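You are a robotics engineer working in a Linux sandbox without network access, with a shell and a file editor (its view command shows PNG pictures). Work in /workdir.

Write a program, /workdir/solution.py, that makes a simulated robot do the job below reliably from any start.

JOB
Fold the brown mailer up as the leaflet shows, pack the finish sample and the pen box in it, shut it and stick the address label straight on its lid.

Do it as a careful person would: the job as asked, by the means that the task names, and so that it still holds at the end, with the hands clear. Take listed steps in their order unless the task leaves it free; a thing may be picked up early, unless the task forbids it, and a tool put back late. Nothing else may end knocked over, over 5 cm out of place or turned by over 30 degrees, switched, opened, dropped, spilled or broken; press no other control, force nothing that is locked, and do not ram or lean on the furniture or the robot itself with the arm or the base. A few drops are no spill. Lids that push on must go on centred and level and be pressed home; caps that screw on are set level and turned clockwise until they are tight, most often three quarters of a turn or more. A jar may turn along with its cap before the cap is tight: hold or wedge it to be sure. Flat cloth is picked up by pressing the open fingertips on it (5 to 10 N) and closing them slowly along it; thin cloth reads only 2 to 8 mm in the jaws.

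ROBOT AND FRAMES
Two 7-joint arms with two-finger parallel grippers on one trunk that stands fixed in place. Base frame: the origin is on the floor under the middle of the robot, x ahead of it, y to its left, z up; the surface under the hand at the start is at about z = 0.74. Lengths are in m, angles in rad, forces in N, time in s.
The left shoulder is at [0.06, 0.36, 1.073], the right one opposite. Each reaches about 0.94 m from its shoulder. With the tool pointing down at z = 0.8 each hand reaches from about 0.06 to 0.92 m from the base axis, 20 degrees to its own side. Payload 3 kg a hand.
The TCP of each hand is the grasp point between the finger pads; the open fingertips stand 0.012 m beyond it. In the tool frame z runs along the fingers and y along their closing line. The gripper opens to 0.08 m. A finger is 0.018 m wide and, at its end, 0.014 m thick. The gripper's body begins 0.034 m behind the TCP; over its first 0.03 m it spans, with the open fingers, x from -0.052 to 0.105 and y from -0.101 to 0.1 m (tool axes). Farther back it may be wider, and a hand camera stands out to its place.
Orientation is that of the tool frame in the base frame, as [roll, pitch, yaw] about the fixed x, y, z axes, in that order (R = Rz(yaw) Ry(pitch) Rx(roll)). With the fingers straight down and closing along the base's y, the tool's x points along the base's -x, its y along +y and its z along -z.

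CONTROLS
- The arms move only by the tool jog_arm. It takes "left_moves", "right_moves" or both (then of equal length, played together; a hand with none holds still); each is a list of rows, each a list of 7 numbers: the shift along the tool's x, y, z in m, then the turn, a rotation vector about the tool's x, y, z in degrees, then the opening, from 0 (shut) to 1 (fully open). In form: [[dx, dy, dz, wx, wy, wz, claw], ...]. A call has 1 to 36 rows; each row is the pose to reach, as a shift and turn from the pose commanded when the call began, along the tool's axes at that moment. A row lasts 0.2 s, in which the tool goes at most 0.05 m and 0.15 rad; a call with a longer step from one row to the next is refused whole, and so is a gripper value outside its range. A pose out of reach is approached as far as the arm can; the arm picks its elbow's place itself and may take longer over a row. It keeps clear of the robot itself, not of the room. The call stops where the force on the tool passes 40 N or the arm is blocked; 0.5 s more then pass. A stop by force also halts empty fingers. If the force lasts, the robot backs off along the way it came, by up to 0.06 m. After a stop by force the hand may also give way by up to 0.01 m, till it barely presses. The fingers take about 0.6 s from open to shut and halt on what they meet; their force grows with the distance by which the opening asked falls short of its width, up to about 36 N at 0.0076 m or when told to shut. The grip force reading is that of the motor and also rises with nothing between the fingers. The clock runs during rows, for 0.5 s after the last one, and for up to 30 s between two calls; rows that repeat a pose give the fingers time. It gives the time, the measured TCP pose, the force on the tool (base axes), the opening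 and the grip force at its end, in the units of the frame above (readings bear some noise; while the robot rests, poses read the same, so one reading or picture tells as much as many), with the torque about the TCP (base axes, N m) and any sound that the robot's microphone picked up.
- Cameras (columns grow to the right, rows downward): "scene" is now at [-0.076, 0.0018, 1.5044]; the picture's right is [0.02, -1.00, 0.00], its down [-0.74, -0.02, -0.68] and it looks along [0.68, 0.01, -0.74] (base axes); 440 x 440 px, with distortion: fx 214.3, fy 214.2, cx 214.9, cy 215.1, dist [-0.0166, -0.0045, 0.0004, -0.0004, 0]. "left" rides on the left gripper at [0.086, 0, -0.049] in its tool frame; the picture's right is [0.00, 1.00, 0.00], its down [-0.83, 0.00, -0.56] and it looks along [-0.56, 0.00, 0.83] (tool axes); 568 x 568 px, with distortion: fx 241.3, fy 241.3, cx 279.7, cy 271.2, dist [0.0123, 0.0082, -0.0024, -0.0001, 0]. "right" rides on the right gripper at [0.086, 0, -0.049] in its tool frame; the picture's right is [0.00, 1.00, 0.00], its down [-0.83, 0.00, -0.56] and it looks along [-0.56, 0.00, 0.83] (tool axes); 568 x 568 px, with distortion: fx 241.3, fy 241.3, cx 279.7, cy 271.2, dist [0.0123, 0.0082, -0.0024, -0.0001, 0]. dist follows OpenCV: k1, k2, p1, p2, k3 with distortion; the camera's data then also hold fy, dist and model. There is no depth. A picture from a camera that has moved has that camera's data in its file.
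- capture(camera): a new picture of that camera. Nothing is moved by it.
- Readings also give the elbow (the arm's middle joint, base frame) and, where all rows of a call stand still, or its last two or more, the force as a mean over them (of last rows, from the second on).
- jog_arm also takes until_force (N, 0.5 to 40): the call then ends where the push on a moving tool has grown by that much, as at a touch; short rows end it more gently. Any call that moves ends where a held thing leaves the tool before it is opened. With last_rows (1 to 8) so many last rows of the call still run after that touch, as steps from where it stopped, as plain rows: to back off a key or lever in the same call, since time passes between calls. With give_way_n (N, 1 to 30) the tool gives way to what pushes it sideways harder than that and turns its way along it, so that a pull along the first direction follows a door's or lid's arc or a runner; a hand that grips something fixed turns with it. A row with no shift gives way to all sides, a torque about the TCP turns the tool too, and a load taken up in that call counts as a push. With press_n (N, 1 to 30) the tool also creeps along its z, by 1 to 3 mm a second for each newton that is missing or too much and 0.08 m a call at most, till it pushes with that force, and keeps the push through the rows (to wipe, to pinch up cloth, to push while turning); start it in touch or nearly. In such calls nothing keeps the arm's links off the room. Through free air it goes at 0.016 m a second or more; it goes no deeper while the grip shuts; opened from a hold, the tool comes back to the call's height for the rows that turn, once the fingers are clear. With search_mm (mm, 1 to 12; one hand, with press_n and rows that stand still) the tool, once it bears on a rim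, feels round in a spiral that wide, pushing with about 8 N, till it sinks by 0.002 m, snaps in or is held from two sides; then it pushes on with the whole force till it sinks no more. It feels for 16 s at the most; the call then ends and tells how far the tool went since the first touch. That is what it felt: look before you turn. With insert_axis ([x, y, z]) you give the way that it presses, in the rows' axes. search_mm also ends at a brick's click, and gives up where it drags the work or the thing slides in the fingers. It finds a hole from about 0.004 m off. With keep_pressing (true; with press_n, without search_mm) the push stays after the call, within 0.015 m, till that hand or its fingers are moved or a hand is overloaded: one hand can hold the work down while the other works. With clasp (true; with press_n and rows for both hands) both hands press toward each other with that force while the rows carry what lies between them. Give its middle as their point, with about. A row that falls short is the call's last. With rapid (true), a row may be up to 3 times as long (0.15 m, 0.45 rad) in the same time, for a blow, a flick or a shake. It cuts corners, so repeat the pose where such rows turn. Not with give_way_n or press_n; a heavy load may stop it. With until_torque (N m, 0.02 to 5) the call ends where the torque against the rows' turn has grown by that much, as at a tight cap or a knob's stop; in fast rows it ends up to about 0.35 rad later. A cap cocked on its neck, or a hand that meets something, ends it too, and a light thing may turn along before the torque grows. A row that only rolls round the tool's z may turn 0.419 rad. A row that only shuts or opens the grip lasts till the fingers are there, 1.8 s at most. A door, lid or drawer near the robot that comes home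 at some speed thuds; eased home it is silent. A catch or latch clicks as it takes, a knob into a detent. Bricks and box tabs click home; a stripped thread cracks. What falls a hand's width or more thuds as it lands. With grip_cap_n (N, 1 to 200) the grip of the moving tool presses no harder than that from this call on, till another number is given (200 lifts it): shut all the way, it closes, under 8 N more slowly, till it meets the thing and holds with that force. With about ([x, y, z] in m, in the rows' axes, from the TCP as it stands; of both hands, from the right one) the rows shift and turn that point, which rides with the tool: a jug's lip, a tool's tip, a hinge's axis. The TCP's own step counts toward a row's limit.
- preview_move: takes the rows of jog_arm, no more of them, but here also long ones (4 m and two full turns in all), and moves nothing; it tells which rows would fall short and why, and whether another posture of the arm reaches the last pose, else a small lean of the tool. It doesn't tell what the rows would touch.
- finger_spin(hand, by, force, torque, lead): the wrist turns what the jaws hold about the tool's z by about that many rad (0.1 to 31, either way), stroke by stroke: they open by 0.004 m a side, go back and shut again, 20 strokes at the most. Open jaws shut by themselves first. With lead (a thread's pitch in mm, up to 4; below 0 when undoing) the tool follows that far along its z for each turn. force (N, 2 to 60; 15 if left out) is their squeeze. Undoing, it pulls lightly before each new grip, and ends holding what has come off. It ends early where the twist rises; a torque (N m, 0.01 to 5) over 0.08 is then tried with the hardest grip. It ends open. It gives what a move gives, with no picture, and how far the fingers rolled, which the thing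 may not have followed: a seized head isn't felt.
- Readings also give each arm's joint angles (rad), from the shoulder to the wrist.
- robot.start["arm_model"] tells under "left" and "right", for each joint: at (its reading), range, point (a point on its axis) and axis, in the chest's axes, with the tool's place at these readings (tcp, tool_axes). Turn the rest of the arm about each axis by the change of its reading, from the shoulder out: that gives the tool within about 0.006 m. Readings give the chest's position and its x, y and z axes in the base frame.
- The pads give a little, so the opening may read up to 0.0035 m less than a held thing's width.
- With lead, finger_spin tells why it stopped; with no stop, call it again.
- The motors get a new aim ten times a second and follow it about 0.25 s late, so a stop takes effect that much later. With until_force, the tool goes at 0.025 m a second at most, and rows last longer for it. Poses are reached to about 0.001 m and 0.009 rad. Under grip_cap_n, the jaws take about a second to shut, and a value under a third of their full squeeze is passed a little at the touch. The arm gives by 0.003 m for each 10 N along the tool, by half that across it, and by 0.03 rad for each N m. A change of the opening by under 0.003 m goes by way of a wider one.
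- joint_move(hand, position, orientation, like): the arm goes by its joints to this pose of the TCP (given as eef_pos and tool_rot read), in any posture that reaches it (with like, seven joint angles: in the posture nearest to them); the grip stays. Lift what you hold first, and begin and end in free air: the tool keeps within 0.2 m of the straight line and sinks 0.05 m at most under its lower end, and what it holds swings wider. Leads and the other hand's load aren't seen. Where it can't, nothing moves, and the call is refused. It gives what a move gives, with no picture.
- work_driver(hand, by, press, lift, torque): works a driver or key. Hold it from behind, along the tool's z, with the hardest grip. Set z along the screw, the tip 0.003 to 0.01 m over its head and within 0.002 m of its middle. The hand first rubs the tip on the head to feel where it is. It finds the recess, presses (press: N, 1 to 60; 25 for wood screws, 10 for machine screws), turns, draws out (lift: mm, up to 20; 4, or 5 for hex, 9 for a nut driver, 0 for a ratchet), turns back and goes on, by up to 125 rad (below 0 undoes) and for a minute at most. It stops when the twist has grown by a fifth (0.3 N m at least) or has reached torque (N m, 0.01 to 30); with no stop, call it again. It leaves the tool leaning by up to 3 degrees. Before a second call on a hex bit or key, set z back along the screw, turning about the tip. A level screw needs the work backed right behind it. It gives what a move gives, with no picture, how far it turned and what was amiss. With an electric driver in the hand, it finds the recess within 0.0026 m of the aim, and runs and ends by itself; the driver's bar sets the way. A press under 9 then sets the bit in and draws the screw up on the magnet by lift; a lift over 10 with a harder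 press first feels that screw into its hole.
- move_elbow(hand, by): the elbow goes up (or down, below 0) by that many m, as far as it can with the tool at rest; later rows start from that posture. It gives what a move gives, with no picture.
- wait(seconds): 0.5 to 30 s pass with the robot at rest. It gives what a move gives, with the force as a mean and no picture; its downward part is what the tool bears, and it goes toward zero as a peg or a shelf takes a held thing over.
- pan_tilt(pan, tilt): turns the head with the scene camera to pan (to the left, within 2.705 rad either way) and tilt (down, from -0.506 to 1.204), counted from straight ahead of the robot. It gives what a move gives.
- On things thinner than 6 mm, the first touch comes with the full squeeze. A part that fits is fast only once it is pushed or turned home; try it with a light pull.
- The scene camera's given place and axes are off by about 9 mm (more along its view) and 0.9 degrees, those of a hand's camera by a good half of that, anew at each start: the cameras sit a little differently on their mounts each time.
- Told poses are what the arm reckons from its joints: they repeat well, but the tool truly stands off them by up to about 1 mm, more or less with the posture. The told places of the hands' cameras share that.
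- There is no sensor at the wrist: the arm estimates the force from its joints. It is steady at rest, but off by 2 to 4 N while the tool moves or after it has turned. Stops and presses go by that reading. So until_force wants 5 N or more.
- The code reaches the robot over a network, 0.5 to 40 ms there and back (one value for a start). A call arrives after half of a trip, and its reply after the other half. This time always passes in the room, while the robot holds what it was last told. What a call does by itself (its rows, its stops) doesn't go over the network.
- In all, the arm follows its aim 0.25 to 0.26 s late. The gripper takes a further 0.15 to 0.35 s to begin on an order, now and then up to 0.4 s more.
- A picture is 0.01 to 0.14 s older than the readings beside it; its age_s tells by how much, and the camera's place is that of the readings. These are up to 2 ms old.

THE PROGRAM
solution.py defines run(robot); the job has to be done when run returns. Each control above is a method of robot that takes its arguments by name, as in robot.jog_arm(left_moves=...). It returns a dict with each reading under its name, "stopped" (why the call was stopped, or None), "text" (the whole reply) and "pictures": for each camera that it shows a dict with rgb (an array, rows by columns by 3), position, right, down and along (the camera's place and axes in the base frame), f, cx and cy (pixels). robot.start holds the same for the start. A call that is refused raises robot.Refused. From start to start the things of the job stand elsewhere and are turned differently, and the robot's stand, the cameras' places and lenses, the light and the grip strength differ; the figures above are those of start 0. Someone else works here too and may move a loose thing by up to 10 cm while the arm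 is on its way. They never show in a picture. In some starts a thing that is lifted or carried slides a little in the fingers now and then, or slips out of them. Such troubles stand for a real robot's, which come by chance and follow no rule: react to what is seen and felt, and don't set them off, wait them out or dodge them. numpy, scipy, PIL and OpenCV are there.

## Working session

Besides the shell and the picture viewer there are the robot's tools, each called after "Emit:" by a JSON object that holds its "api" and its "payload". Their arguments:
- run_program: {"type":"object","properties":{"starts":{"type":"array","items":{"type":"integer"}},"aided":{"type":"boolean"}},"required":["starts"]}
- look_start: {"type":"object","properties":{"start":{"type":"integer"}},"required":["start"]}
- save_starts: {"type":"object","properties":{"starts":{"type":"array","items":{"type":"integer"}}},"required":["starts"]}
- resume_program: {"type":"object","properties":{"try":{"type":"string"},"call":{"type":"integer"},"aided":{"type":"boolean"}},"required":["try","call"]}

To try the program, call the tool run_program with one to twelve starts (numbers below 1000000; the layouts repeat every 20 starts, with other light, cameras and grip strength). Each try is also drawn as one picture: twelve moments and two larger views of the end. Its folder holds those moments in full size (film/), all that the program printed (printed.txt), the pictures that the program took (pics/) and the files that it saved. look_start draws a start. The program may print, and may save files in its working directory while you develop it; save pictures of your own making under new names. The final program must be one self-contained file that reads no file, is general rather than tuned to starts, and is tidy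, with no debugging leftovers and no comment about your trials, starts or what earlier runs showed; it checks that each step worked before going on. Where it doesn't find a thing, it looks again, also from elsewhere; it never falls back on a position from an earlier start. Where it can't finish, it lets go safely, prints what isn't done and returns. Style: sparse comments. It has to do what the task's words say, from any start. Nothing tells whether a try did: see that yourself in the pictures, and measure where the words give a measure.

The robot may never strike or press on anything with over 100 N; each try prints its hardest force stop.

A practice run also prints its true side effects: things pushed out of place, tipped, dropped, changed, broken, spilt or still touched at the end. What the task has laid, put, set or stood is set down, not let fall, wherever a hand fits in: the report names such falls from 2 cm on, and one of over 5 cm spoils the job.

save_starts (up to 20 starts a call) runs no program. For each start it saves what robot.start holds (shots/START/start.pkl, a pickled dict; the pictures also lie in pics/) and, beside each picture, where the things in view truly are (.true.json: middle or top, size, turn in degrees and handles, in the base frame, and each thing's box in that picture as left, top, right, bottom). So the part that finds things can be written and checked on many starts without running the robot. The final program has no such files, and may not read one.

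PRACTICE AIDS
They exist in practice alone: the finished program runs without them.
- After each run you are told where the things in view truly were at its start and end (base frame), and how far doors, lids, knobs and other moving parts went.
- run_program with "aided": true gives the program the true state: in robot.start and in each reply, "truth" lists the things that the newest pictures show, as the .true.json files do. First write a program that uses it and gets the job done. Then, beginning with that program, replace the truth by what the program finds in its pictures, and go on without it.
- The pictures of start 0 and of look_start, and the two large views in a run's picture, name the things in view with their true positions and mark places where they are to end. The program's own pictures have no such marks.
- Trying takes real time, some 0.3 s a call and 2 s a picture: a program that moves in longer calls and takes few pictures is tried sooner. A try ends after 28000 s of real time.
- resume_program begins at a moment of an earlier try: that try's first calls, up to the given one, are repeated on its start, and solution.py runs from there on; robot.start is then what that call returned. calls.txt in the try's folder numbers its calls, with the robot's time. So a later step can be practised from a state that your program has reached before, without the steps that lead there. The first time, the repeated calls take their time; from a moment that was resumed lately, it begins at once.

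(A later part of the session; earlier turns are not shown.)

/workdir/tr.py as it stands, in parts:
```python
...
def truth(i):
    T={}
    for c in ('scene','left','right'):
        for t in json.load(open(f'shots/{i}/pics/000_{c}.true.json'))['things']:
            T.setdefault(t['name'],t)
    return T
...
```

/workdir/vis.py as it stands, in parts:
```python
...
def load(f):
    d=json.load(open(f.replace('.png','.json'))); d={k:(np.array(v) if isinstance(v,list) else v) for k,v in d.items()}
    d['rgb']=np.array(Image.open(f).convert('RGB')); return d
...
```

```bash
cd /workdir; cat fake.py; cat kin.py; cat mont.py vis.py tr.py; cat runs/033_start16/printed.txt; cat runs/033_start16/calls.txt | tail -40
```

```text
"""offline kinematic check: python fake.py x y yaw  (uses solution.py's dry(robot,F))"""
import sys
from kin import *
G={}; exec(open('solution.py').read(),G); Pose=G['Pose']; HANDS=G['HANDS']
class MF:
    def __init__(s,F,z=0): s.R=F.R; s.o=F.o/1000+[0,0,.74+z/1000]; s.yaw=F.yaw
class Fake:
    class Refused(Exception): pass
    def __init__(s,q=None):
        s.q={h:(ARM[h].at.copy() if q is None else np.array(q[h])) for h in HANDS}; s.P={}; s.t=0; s.rows=[]; s.ang={}; s.extra={}; s.shots=[]
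        for h in HANDS:
            t,R,_,_=ARM[h].fk(s.q[h]); s.P[h]=Pose(t,Rot.from_matrix(R),0.08)
        s.start=s.read()
    def read(s):
        r={'stopped':None,'time':s.t,'text':'','pictures':{c:None for c in('left','right','scene')}}
        for h in HANDS: r.update({h+'_eef_pos':s.P[h].p,h+'_tool_rot':s.P[h].R.as_euler('xyz'),h+'_finger_gap':max(s.P[h].g,0.003),h+'_ft_force':[0,0,0],h+'_joint angles':s.q[h]})
        return r
    def jog_arm(s,**k):
        M={h:k[h+'_moves'] for h in HANDS if h+'_moves' in k}; P0=dict(s.P)
        for i in range(len(next(iter(M.values())))):
            err={}
            for h,m in M.items():
                r=m[i]; P=Pose(P0[h].p+P0[h].R.apply(r[:3]),P0[h].R*Rot.from_rotvec(r[3:6],degrees=True),r[6]*.08)
                s.q[h],err[h]=ARM[h].ik(P.p,P.R.as_matrix(),s.q[h]); s.P[h]=P
            s.rows.append((dict(s.P),dict(s.q),err)); s.t+=0.2
        s.t+=0.5; return s.read()
    def joint_move(s,hand,position,orientation,like=None):
        h=hand; R=Rot.from_euler('xyz',orientation); q0=s.q[h]; q,e=ARM[h].ik(np.array(position),R.as_matrix(),q0 if like is None else np.array(like),it=100)
        for t in np.linspace(0,1,15):
            s.q[h]=q0+t*(q-q0); p,Q,_,_=ARM[h].fk(s.q[h]); s.P[h]=Pose(p,Rot.from_matrix(Q),s.P[h].g); s.rows.append((dict(s.P),dict(s.q),{h:e}))
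        s.t+=3; return s.read()
    def wait(s,seconds): s.t+=seconds; return s.read()
    def capture(s,camera): return s.read()
def chainof(n): return [] if n is None else [n]+chainof(PAN[n][0])
def show(A,tag,F=None,cam=None,**ang):
    s=A.robot; moved={n for n,a in ang.items() if a!=s.ang.get(n,0)}; s.ang.update(ang); W={}; lim={}
    if F is not None and getattr(s,'F',None) is not None and F is not s.F or 'Z' in moved: moved.add('B')
    s.F=F=F or s.F
    for i,(P,q,err) in enumerate(s.rows):
        T=scene(MF(F,s.ang.get('Z',0)),s.ang,P,q,s.extra)
        for (a,b),d in gaps(T,0.006).items():
            if 'tip' in a and (b=='table' or b in PAN) and (d>-2.0 or b in moved or b in('table','B') or not any(s.ang.get(n,0) for n in chainof(b))): continue
            if b in PAN and i<len(s.rows)-1 and moved&set(chainof(b)): continue
            if d<W.get((a,b),(99,))[0]: W[a,b]=(d,i)
        for h in err:
            m=np.minimum(q[h]-ARM[h].rng[:,0],ARM[h].rng[:,1]-q[h]); j=m.argmin()
            if err[h]>1e-3: lim[h]='%s UNREACH j%d %.3f@%d'%(h,j+1,err[h],i)
            elif m[j]<0.08 and h not in lim: lim[h]='%s near j%d'%(h,j+1)
    if W or lim or '-v' in sys.argv: print(f'{tag} t={s.t:.0f} n={len(s.rows)}',*lim.values(),*[f'{a}/{b}={d:.0f}@{i}' for (a,b),(d,i) in sorted(W.items(),key=lambda k:k[1])[:6]],*([s.q[h].round(2) for h in HANDS] if '-q' in sys.argv else []))
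    if s.rows: s.shots.append((str(tag),T,F))
    s.rows=[]
G['show']=show
x,y,yaw=map(float,sys.argv[1:4]); R=Fake(); G['dry'](R,G['Frame'](x,y,yaw)); print('total',round(R.t))
if '-d' in sys.argv:
    want=sys.argv[sys.argv.index('-d')+1].split(','); ims=[]
    for tag,T,F in R.shots:
        if tag in want:
            c=F.point([0,0,70])/1000+[0,0,.74]; im=np.vstack([draw(T,c,F.yaw-90,15,800,360),draw(T,c,F.yaw,10,800,360),draw(T,c,F.yaw-90,88,800,360)]); cv2.putText(im,tag,(3,14),0,0.5,(0,0,0)); ims.append(im)
    cv2.imwrite('pics/a.png',np.hstack(ims)[...,::-1])
import pickle,numpy as np,mujoco,cv2
from scipy.spatial.transform import Rotation as Rot
from scipy.spatial import ConvexHull
S=pickle.load(open('/workdir/shots/0/start.pkl','rb')); AM=S['arm_model']; CH=np.array([0,0,1.073])
def rv(a,t):
    K=np.array([[0,-a[2],a[1]],[a[2],0,-a[0]],[-a[1],a[0],0]]); return np.eye(3)+np.sin(t)*K+(1-np.cos(t))*K@K
class Arm:
    def __init__(s,h):
        m=AM[h]; s.h=h; s.at=np.array(m['at']); s.rng=np.array(m['range']); s.pt=np.array(m['point'])+CH
        s.ax=np.array(m['axis']); s.ax/=np.linalg.norm(s.ax,axis=1)[:,None]; s.tcp=np.array(m['tcp'])+CH; s.R=Rot.from_matrix(np.array(m['tool_axes']).T).as_matrix()
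    def fk(s,q):
        R=np.eye(3);t=np.zeros(3);P=[];A=[]
        for i in range(7):
            P.append(R@s.pt[i]+t);A.append(R@s.ax[i]); Q=rv(s.ax[i],q[i]-s.at[i]); t=t+R@(s.pt[i]-Q@s.pt[i]); R=R@Q
        return R@s.tcp+t,R@s.R,np.array(P),np.array(A)
    def ik(s,p,R,q,it=25,null=0.03):
        q=q.copy(); mid=s.rng.mean(1); half=(s.rng[:,1]-s.rng[:,0])/2
        for k in range(it):
            t,Q,P,A=s.fk(q); e=np.r_[p-t,0.3*Rot.from_matrix(R@Q.T).as_rotvec()]
            if k>2 and np.linalg.norm(e)<1e-4: break
            J=np.vstack([np.cross(A,t-P).T,0.3*A.T]); w=np.ones(7)
            for _ in range(2):
                Jw=J*w; Ji=Jw.T@np.linalg.inv(Jw@Jw.T+1e-4*np.eye(6)); d=Ji@e
                if k<2: d+=w*((np.eye(7)-Ji@Jw)@(-null*3*((q-mid)/half)**5))
                w=((q+d>=s.rng[:,0])&(q+d<=s.rng[:,1]))*w
            q=np.clip(q+d*min(1,0.3/max(abs(d).max(),1e-9)),*s.rng.T)
        return q,np.linalg.norm(e)
ARM={h:Arm(h) for h in('left','right')}
def box(x,y,z): return np.array([[a,b,c] for a in x for b in y for c in z],float)
def cyl(r,z,n=12): return np.array([[r*np.cos(a),r*np.sin(a),c] for a in np.arange(n)*2*np.pi/n for c in z])
cam=box((-12,12),(-12,12),(-22,2))@np.array([[-.83,0,-.56],[0,1,0],[-.56,0,.83]])+[83,0,-51]
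HAND={'body':np.vstack([box((-17,17),(-92,92),[-34]),box((-20,20),(-101,101),[-46]),box((-26,26),(-101,101),[-85]),box((-31,31),(-40,40),[-90]),box((-22,22),(-97,97),[-108])]),
 'sbox':box((-52,-29),(-16,16),(-85,-41)),'cam':cam,'stalk':np.vstack([box([28],(-5,5),(-98,-86)),box([82],(-5,5),(-78,-66))]),
 'l7':cyl(44,(-100,-160)),'pilot':box((-22,22),(-90,90),(-145,-108)),'l6':cyl(50,(-155,-262))}
FING={'tip':box((-8.8,8.8),(0,13.8),(-6,12)),'fin':np.vstack([box((-9,9),(8,14),[-6]),box((-10.5,10.5),(10,26),(-24,-35))])}
def mir(p): return [(-x,y) for x,y in p]
ear=[(80,54),(123,54),(127,57),(127,93),(102,107.5),(80,109)]
wing=[(72,114),(79,114.5),(92,122),(104,133),(114,146),(122.5,158),(122.5,187),(72,205)]
def rc(a,b,c,d): return [(a,c),(b,c),(b,d),(a,d)]
PAN={'B':(None,rc(-83,83,-51.5,51.5),None,None),'FW':('B',rc(-80,80,-110,-51.5),(0,-51.5),(-1,0)),'BW':('B',rc(-80,80,51.5,110.7),(0,51.5),(1,0)),
 'L':('BW',rc(-72,72,110.7,210.2),(0,110.7),(1,0)),'TF':('L',[(-68,210.2),(68,210.2),(68,244),(62,257),(49,263),(-49,263),(-62,257),(-68,244)],(0,210.2),(1,0))}
for n,s in(('R',1),('L',-1)):
    f=(lambda p:p) if s>0 else mir
    PAN[n+'LW']=('L',f(wing),(72*s,0),(0,-s)); PAN[n+'BE']=('BW',f(ear),(80*s,0),(0,-s)); PAN[n+'FE']=('FW',f([(x,-y) for x,y in ear]),(80*s,0),(0,-s))
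    PAN[n+'OW']=('B',f(rc(83.2,142.3,-53,53)),(83.2*s,0),(0,-s)); PAN[n+'WT']=(n+'OW',f(rc(142.3,149.1,-49,49)),(142.3*s,0),(0,-s))
    PAN[n+'IW']=(n+'WT',f([(149.1,-49),(206,-46),(206,46),(149.1,49)]),(149.1*s,0),(0,-s))
def panels(ang):
    T={}
    for n,(par,poly,pv,ax) in PAN.items():
        if par is None: T[n]=(np.eye(3),np.zeros(3)); continue
        R,t=T[par]; Q=rv([*ax,0],np.radians(ang.get(n,0))); p=np.array([*pv,1.5])/1000; T[n]=(R@Q,t+R@(p-Q@p))
    return T
V={n:np.array([[x,y,z] for x,y in v[1] for z in(0,3)])/1000 for n,v in PAN.items()}
def sph(r): return np.vstack([cyl(r,[0],8),cyl(r*.7,[-.7*r,.7*r],8),[[0,0,r],[0,0,-r]]])
for h in 'lr':
    for n,v in HAND.items(): V[h+'.'+n]=v/1000
    for n,v in FING.items(): V[h+'.'+n+'+']=v/1000; V[h+'.'+n+'-']=v*[1,-1,1]/1000
    V[h+'.j6']=cyl(50,(-45,125))/1000; V[h+'.fore']=np.vstack([sph(60)+[0,0,60],sph(60)+[0,0,380]])/1000
V['table']=box((0.0,1.0),(-.7,.7),(.70,.74)); V['feeder']=box((-.06,.06),(-.059,.059),(0,.075))
V['leaflet']=np.vstack([box((-.21,.21),(-.096,.096),[0]),box((-.21,.21),[0.0],[.265])])
xml='<mujoco><asset>'+''.join(f'<mesh name="{n}" vertex="{" ".join(map(str,v.ravel()))}"/>' for n,v in V.items())+'</asset><worldbody>'+''.join(f'<body name="{n}" mocap="true"><geom name="{n}" type="mesh" mesh="{n}"/></body>' for n in V)+'</worldbody></mujoco>'
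M=mujoco.MjModel.from_xml_string(xml); D=mujoco.MjData(M); ID={n:i for i,n in enumerate(V)}
HULL={n:ConvexHull(v) for n,v in V.items()}
def scene(F,ang,hands,q=None,extra={}):
    T={'table':(np.eye(3),np.zeros(3))}; FR=F.R.as_matrix()
    for n,(R,t) in panels(ang).items(): T[n]=(FR@R,FR@t+F.o)
    for n,(x,y,yaw) in extra.items(): T[n]=(rv([0,0,1],np.radians(yaw)),np.array([x,y,.74]))
    for h,P in hands.items():
        R=P.R.as_matrix()
        for n in HAND: T[h[0]+'.'+n]=(R,P.p)
        for n in FING:
            T[h[0]+'.'+n+'+']=(R,P.p+R[:,1]*P.g/2); T[h[0]+'.'+n+'-']=(R,P.p-R[:,1]*P.g/2)
        if q and h in q:
            _,_,J,A=ARM[h].fk(q[h])
            al=lambda z:Rot.align_vectors([z],[[0,0,1]])[0].as_matrix()
            T[h[0]+'.j6']=(al(A[5]),J[5]); T[h[0]+'.fore']=(al(J[3]-J[5]),J[5])
    return T
def gaps(T,lim=0.012):
    for n,(R,t) in T.items():
        D.mocap_pos[ID[n]]=t; mujoco.mju_mat2Quat(D.mocap_quat[ID[n]],np.ascontiguousarray(R).ravel())
    mujoco.mj_kinematics(M,D); out={}
    for a in T:
        if a[1:2]!='.': continue
        for b in T:
            if b[:2]==a[:2] or (a[0]=='r' and b[:2]=='l.'): continue
            L=lim*(2.5 if b[1:2]=='.' else 1); i,j=ID[a],ID[b]
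            if np.linalg.norm(D.geom_xpos[i]-D.geom_xpos[j])>M.geom_rbound[i]+M.geom_rbound[j]+L: continue
            d=mujoco.mj_geomDistance(M,D,i,j,L,None)
            if d<L-1e-6: out[a,b]=d*1000
    return out
def draw(T,c,az,el,scale=1000,size=400):
    d=-np.array([np.cos(np.radians(az))*np.cos(np.radians(el)),np.sin(np.radians(az))*np.cos(np.radians(el)),np.sin(np.radians(el))])
    r=np.array([-np.sin(np.radians(az)),np.cos(np.radians(az)),0]); B=np.array([r,np.cross(d,r),d])
    im=np.full((size,size,3),255,np.uint8); Z=np.full((size,size),1e9); Y,X=np.mgrid[:size,:size]
    for n,(R,t) in T.items():
        col=np.array({'l.':(120,160,255),'r.':(130,220,130),'ta':(200,200,200),'fe':(70,70,90),'le':(240,240,220)}.get(n[:2],(230,170,90)))
        P=(V[n]@R.T+t-c)@B.T*scale+[size/2,size/2,0]
        for f,e in zip(HULL[n].simplices,HULL[n].equations):
            N=B@R@e[:3]
            if N[2]>-1e-3: continue
            lo=np.clip(P[f,:2].min(0).astype(int)-1,0,size); hi=np.clip(P[f,:2].max(0).astype(int)+2,0,size)
            if (hi<=lo).any(): continue
            sl=np.s_[lo[1]:hi[1],lo[0]:hi[0]]; m=np.zeros((hi-lo)[::-1],np.uint8); cv2.fillConvexPoly(m,np.round((P[f,:2]-lo)*16).astype(np.int32),1,8,4)
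            z=np.clip(P[f[0],2]-(N[0]*(X[sl]-P[f[0],0])+N[1]*(Y[sl]-P[f[0],1]))/N[2],P[f,2].min(),P[f,2].max()); k=(m>0)&(z<Z[sl])
            Z[sl][k]=z[k]; im[sl][k]=col*(0.62+0.38*N@[-.4,-.6,-.69])
    return im
import sys,glob
from PIL import Image,ImageDraw
def mont(f,cols=3,size=568,out='pics/a.png'):
    rows=(len(f)+cols-1)//cols
    W=Image.new('RGB',(size*cols,size*rows))
    for i,x in enumerate(f):
        im=Image.open(x)
        if 'scene' not in x and '/pics/' in x: im=im.rotate(180)
        im=im.resize((size,size),Image.LANCZOS); ImageDraw.Draw(im).text((4,4),x.split('/')[-1],fill=(255,255,0))
        W.paste(im,((i%cols)*size,(i//cols)*size))
    W.save(out)
if __name__=='__main__':
    f=sorted(glob.glob(f'runs/{sys.argv[1]}*/pics/*.png')); f=[x for x in f if '/000_' not in x]
    print(len(f))
    if len(sys.argv)>2: f=eval('f[%s]'%sys.argv[2])
    mont(f,int(sys.argv[3]) if len(sys.argv)>3 else 3,int(sys.argv[4]) if len(sys.argv)>4 else 568, sys.argv[5] if len(sys.argv)>5 else 'pics/a.png')
import json,numpy as np,cv2
from PIL import Image
def load(f):
    d=json.load(open(f.replace('.png','.json'))); d={k:(np.array(v) if isinstance(v,list) else v) for k,v in d.items()}
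    d['rgb']=np.array(Image.open(f).convert('RGB')); return d
def project(c,P):
    P=np.asarray(P,float); q=(P-c['position'])@np.array([c['right'],c['down'],c['along']]).T
    z=np.maximum(q[...,2],1e-4); x=q[...,0]/z; y=q[...,1]/z
    k1,k2,p1,p2,k3=c['dist']; r=np.minimum(x*x+y*y,4); s=1+k1*r+k2*r*r+k3*r**3
    return np.stack([c['f']*(x*s+2*p1*x*y+p2*(r+2*x*x))+c['cx'],c['fy']*(y*s+p1*(r+2*y*y)+2*p2*x*y)+c['cy']],-1)
def rect(c,o,ex,ey,xr,yr,s,grid=10):
    X,Y=np.meshgrid(np.arange(xr[0],xr[1],1/s),np.arange(yr[1],yr[0],-1/s))
    P=np.array(o)+X[...,None]*np.array(ex)/1000+Y[...,None]*np.array(ey)/1000
    uv=project(c,P).astype(np.float32); im=cv2.remap(c['rgb'],uv[...,0],uv[...,1],cv2.INTER_CUBIC)
    if grid:
        o=im.copy()
        for x in range(xr[0],xr[1]):
            if x%grid==0:
                u=int((x-xr[0])*s); o[:,u]=(255,0,0) if x%(5*grid)==0 else (0,0,255)
                if x%(2*grid)==0: cv2.putText(im,str(x),(u-10,12),0,0.4,(255,255,0))
        for y in range(yr[0]+1,yr[1]):
            if y%grid==0:
                v=int((yr[1]-y)*s); o[v]=(255,0,0) if y%(5*grid)==0 else (0,0,255)
                if y%(2*grid)==0: cv2.putText(im,str(y),(0,v+4),0,0.4,(255,255,0))
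        im=cv2.addWeighted(im,0.75,o,0.25,0)
    return im
import json,pickle,numpy as np
def truth(i):
    T={}
    for c in ('scene','left','right'):
        for t in json.load(open(f'shots/{i}/pics/000_{c}.true.json'))['things']:
            T.setdefault(t['name'],t)
    return T
if __name__=='__main__':
    names=set()
    for i in range(20):
        T=truth(i); names|=set(T)
        d=pickle.load(open(f'shots/{i}/start.pkl','rb'))
        print(i,d['chest position'],d['left_eef_pos'],d['right_eef_pos'],d['left_tool_rot'],d['head pan, tilt'])
        for n in ('brown mailer','finish sample','pen box','address label','label feeder'):
            if n in T: print('   ',n,T[n]['centre'],T[n]['size'],T[n]['yaw'])
        for n in T:
            if 'mailer' not in n and n not in ('finish sample','pen box','address label','label feeder'): print('   ',T[n])
    print(names)
fgrip t=63 M(0 -7 11) 0/9 BW=7 FW=46 L=2 l(0 2 -1|38.3) r(-1 1 4|2.6)
STOP 67.0 stopped in row 8 (right hand): the force on the tool changed by as much as was asked; the  []
r34 t=67 M(0 1 2) 0/0 BW=0 FW=89 L=0 l(2 2 -1|38.3) r(1 2 2|2.6)
f124 t=69 M(0 1 2) 0/1 FW=123 l(2 3 -1|38.3) r(-1 -2 -1|2.6)
loose t=78 M(0 3 2) 0/0 FW=71 l(1 2 -1|38.3) r(0 0 -2|13.5)
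tipped t=84 M(0 -2 3) 0/15 FW=93 l(2 2 -2|38.3) r(0 0 0|2.6)
in t=86 M(0 -2 3) 0/15 BW=-4 L=-3 l(1 6 -1|38.3) r(-1 -1 2|2.6)
shut t=91 M(0 7 1) 0/0 BW=1 FW=70 L=6 TF=47 l(2 5 -1|2.6) r(0 -1 -1|59.7)
STOP 94.9 stopped in row 11 (left hand): the force on the tool changed by as much as was asked; the  []
r23 t=95 M(0 0 2) 0/0 L=0 TF=89 l(0 -1 2|2.6) r(0 0 -1|59.7)
flap t=98 M(-1 1 2) 0/0 FW=75 TF=54 l(-1 -3 0|2.6) r(-1 2 0|2.6)
(45, 50, -5, 0.4) t=100 M(-1 -6 8) 1/7 BW=22 FW=105 L=15 TF=7 l(0 5 2|2.6) r(0 -8 -2|2.6)
(80, 65, 10, 0.7) t=102 M(-1 -1 2) 0/1 BW=73 FW=81 L=9 TF=-17 l(1 2 2|2.6) r(0 -3 -3|2.6)
(104, 86, 24, 1) t=103 M(-1 0 2) 0/0 BW=99 FW=66 TF=-20 l(3 -1 2|2.6) r(-2 -2 1|2.6)
(48, 54, 17, 1) t=106 M(0 0 2) 0/0 BW=47 FW=73 L=2 TF=6 l(0 -3 0|2.6) r(0 0 0|2.6)
relaxed t=107 M(0 0 2) 0/0 FW=71 l(1 -3 0|2.6) r(1 -1 -1|23.8)
held t=112 M(1 0 2) 0/0  l(-2 -3 0|2.6) r(3 -5 19|61.4)
b100 t=114 M(1 0 4) 1/0 BW=97 L=4 RIW=2 ROW=-3 TF=-18 l(2 -1 -1|2.6) r(2 -4 19|61.4)
b153 t=116 M(0 -4 3) 1/1 L=21 RBE=-3 TF=-29 l(5 4 2|2.6) r(-1 -5 19|61.7)
STOP 122.7 None ["row 1 (row 1: the arm would meet the robot's body; short by 0.019 m and 0.07 rad)"]
FAILED a move was cut short: out of reach
28 55.5 s jog_arm
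29 61.0 s jog_arm
30 62.1 s jog_arm
31 63.2 s jog_arm
32 64.8 s jog_arm
33 67.0 s jog_arm
34 69.0 s jog_arm
35 74.5 s wait
36 76.4 s jog_arm
37 77.8 s jog_arm
38 79.1 s jog_arm
39 81.0 s jog_arm
40 82.1 s jog_arm
41 83.6 s jog_arm
42 83.6 s capture
43 84.9 s jog_arm
44 86.2 s jog_arm
45 87.7 s jog_arm
46 89.0 s jog_arm
47 89.9 s jog_arm
48 90.6 s jog_arm
49 92.1 s jog_arm
50 94.9 s jog_arm
51 96.4 s jog_arm
52 97.9 s jog_arm
53 100.0 s jog_arm
54 101.7 s jog_arm
55 103.0 s jog_arm
56 106.3 s jog_arm
57 107.4 s jog_arm
58 109.2 s jog_arm
59 110.1 s jog_arm
60 111.8 s jog_arm
61 114.2 s jog_arm
62 116.5 s jog_arm
63 122.0 s wait
64 122.7 s jog_arm
65 122.7 s capture
66 122.8 s capture
67 122.8 s capture
```

View /workdir/start0/pics/000_scene.png

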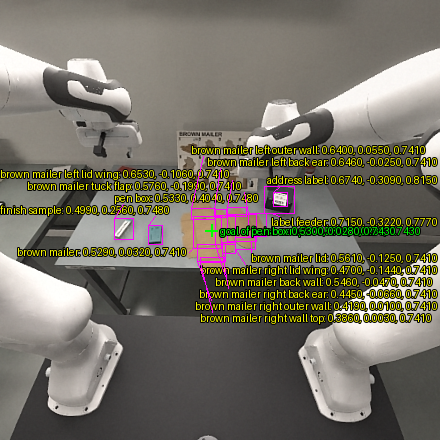

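```bash
cd /workdir; ls pics | head -50; ls runs/033_start16 runs/033_start16/film; python mont.py 033 -3: 3 500
```

```text
a.png
all_scene.png
b.png
runs/033_start16:
calls.txt
cmd.json
film
film.png
pics
printed.txt
solution.py

runs/033_start16/film:
00_0s.png
01_12s.png
02_25s.png
03_35s.png
04_49s.png
05_61s.png
06_74s.png
07_86s.png
08_98s.png
09_106s.png
10_122s.png
11_123s.png
4
```

View /workdir/pics/a.png

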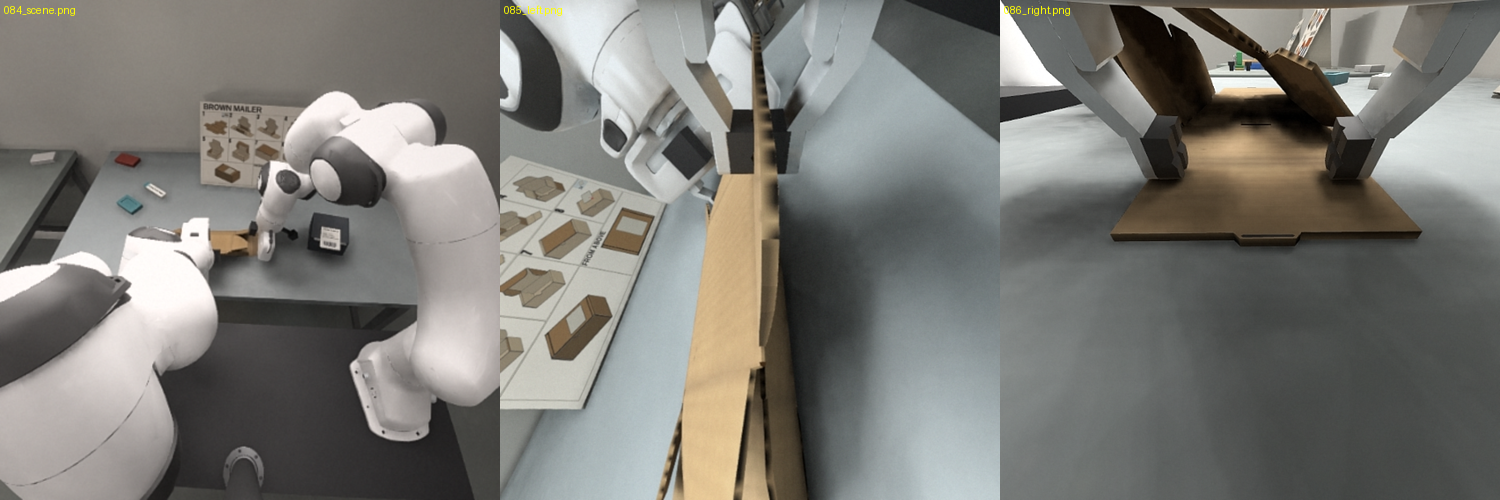

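```bash
cd /workdir; cat > t5.py <<'E'
from tr import *
for i in range(20):
    T=truth(i); d=pickle.load(open(f'shots/{i}/start.pkl','rb'))
    s='%2d '%i
    for n in ('brown mailer','finish sample','pen box','label feeder'):
        t=T.get(n); s+=' %s(%4.0f %4.0f %4.0f)'%(n[:3],t['centre'][0]*1e3,t['centre'][1]*1e3,t['yaw']) if t else ' -'
    for n,t in T.items():
        if 'mailer' not in n and n not in ('finish sample','pen box','address label','label feeder'): s+=' %s(%4.0f %4.0f %4.0f)'%(n[:9],t['centre'][0]*1e3,t['centre'][1]*1e3,t['yaw'])
    print(s)
T=truth(0)
for n in ('brown mailer','brown mailer right inner wall','brown mailer tuck flap','brown mailer right lid wing','brown mailer right back ear','brown mailer lid','address label','label feeder','pen box'): print(T[n])
E
python t5.py
```

```text
 0  bro( 529   32 -169) fin( 499  256 -172) pen( 533  404  164) lab( 715 -322 -107)
 1  bro( 505  -67  -94) fin( 551  230  -93) pen( 737  150   17) lab( 635 -341  -58)
 2  bro( 436 -181 -116) fin( 485  192  -87) pen( 600  127 -115) lab( 465 -505  -90)
 3  bro( 578   47   73) fin( 655  292  -96) pen( 418  286 -141) lab( 479 -305  -84)
 4  bro( 389   91  -73) fin( 409  392 -152) pen( 626  314   13) -
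 5  bro( 467    5 -131) fin( 711  247 -138) pen( 493  294  133) - leaflet( 800  -98  -91)
 6  bro( 382 -158  -93) fin( 531  253  -62) pen( 521   59 -102) lab( 604 -446  -55) leaflet( 778  -68  -88)
 7  bro( 432 -128 -109) fin( 466  269  -96) pen( 683  149  141) lab( 647 -373 -118)
 8  bro( 437  114  -88) fin( 316  323 -167) pen( 512  422    5) -
 9  bro( 397   90 -114) fin( 615  373  -55) pen( 607  212  121) -
10  bro( 440  -15 -151) fin( 387  272   35) pen( 570  247   92) lab( 509 -445  -63) leaflet( 808 -100  -90)
11  bro( 557   35  114) fin( 468  354  -18) pen( 670  307   99) lab( 422 -276  -82) leaflet( 858  -82  -87)
12  bro( 501  -41 -118) fin( 344  233 -120) pen( 528  238  122) lab( 583 -338  -56)
13  bro( 499  -42   70) fin( 448  384  -58) pen( 436  179  136) lab( 576 -336 -120) leaflet( 825  -91  -91)
14  bro( 419   40  -69) fin( 464  452  156) pen( 580  296  154) lab( 515 -249  -70)
15  bro( 503    1   60) fin( 521  348   60) pen( 739   63  -72) lab( 541 -354  -97)
16  bro( 455  114  -66) fin( 369  372   56) pen( 522  359 -124) - leaflet( 815    8  -94)
17  bro( 432  -67 -110) fin( 648  194 -149) pen( 446  314 -149) lab( 499 -375  -75)
18  bro( 514   48 -153) fin( 417  247   64) pen( 627  404  110) lab( 509 -307  -78)
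19  bro( 569 -123   18) fin( 577  190  -26) pen( 731  111 -107) lab( 639 -391  -67) leaflet( 881   -7  -91)
{'name': 'brown mailer', 'centre': [0.529, 0.032, 0.741], 'size': [0.166, 0.103, 0.003], 'yaw': -169.0, 'tilt': 0, 'foot_top_z': [0.74, 0.743], 'box': [193, 216, 221, 248]}Traceback (most recent call last):
  File "/workdir/t5.py", line 11, in <module>
    for n in ('brown mailer','brown mailer right inner wall','brown mailer tuck flap','brown mailer right lid wing','brown mailer right back ear','brown mailer lid','address label','label feeder','pen box'): print(T[n])
                                                                                                                                                                                                                      ~^^^
KeyError: 'brown mailer right inner wall'
```

```bash
cd /workdir; cat t4.py; python t4.py; ls -la pics
```

```text
from vis import *
from tr import truth
ims=[]
for i in range(20):
    c=load(f'shots/{i}/pics/000_scene.png')
    im=rect(c,[0,0,.74],[0,-1,0],[1,0,0],(-700,700),(100,1000),0.27,0)
    for x in (200,300,700,800): im[int((1000-x)*.27),::3]=(255,0,0)
    im[::3,int(700*.27)]=(255,0,0)
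    cv2.putText(im,str(i),(3,14),0,0.5,(255,255,0)); ims.append(im)
Image.fromarray(np.vstack([np.hstack(ims[k:k+4]) for k in range(0,20,4)])).save('pics/a.png')
total 6804
drwxr-xr-x 2 agent agent    4096 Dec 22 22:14 .
drwxr-xr-x 9 agent agent    4096 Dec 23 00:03 ..
-rw-r--r-- 1 agent agent 2331461 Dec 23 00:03 a.png
-rw-r--r-- 1 agent agent 3123771 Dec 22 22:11 all_scene.png
-rw-r--r-- 1 agent agent 1498390 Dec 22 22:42 b.png
```

View /workdir/pics/a.png

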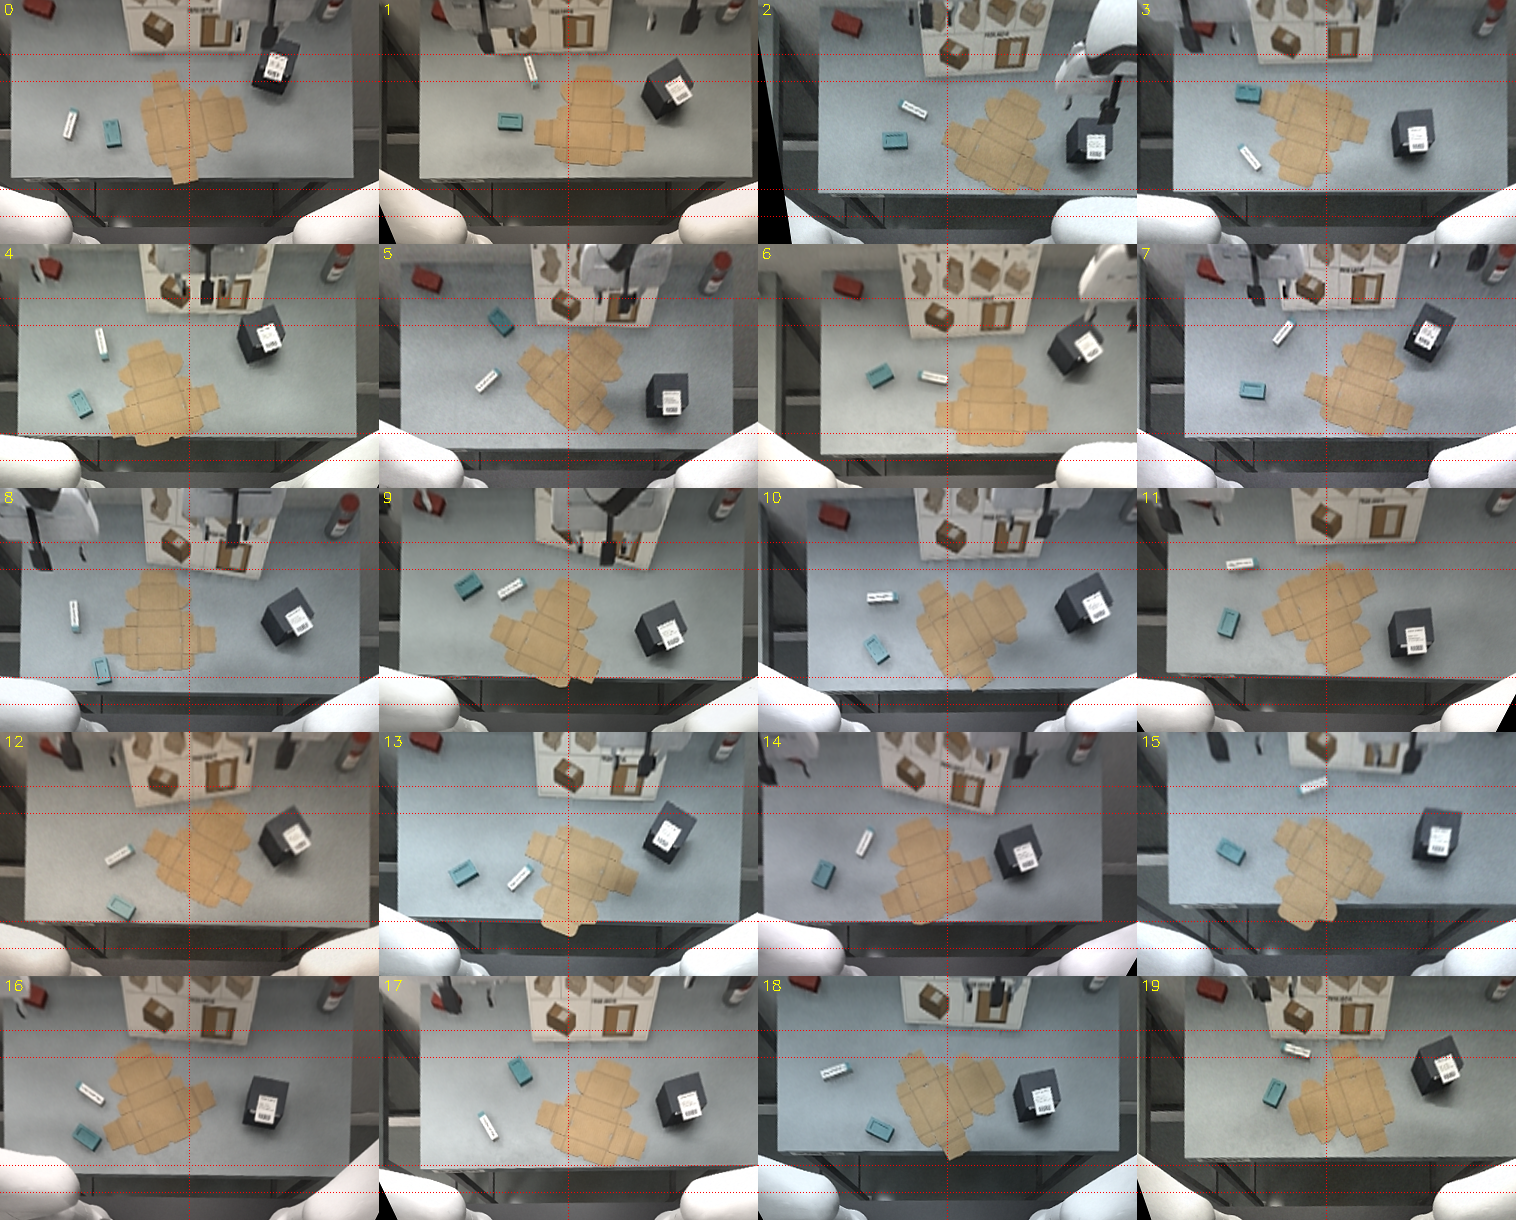

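```bash
cd /workdir; python - <<'E'
from tr import *
T=truth(1)
for n in ('brown mailer','brown mailer right outer wall','brown mailer tuck flap','brown mailer right lid wing','brown mailer right back ear','brown mailer lid','address label','label feeder','pen box'): print(T.get(n))
E
```

```text
{'name': 'brown mailer', 'centre': [0.505, -0.067, 0.741], 'size': [0.166, 0.103, 0.003], 'yaw': -94.0, 'tilt': 0, 'foot_top_z': [0.74, 0.743], 'box': [202, 191, 243, 212]}
{'name': 'brown mailer right outer wall', 'centre': [0.497, -0.18, 0.741], 'moves': 'turns', 'axis': [-1.0, 0.07, 0.0], 'pivot': [0.499, -0.15, 0.741], 'now': -0.0, 'shut_open': [90.0, 0.0], 'box': [242, 191, 258, 212]}
None
None
{'name': 'brown mailer right back ear', 'centre': [0.577, -0.175, 0.741], 'handles': [[0.572, -0.192, 0.741]], 'moves': 'turns', 'axis': [-1.0, 0.07, 0.0], 'pivot': [0.581, -0.153, 0.741], 'now': 0.0, 'shut_open': [90.0, 0.0], 'box': [240, 181, 252, 191]}
None
{'name': 'address label', 'centre': [0.598, -0.364, 0.815], 'size': [0.06, 0.08, 0.0], 'yaw': -58.0, 'tilt': 0, 'foot_top_z': [0.815, 0.816], 'box': [280, 160, 304, 177]}
{'name': 'label feeder', 'centre': [0.635, -0.341, 0.777], 'size': [0.12, 0.118, 0.075], 'yaw': -58.0, 'tilt': 0, 'foot_top_z': [0.74, 0.815], 'box': [261, 150, 302, 187]}
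{'name': 'pen box', 'centre': [0.737, 0.15, 0.748], 'size': [0.11, 0.026, 0.017], 'yaw': 17.0, 'tilt': 0, 'foot_top_z': [0.74, 0.757], 'box': [166, 155, 178, 174]}
```

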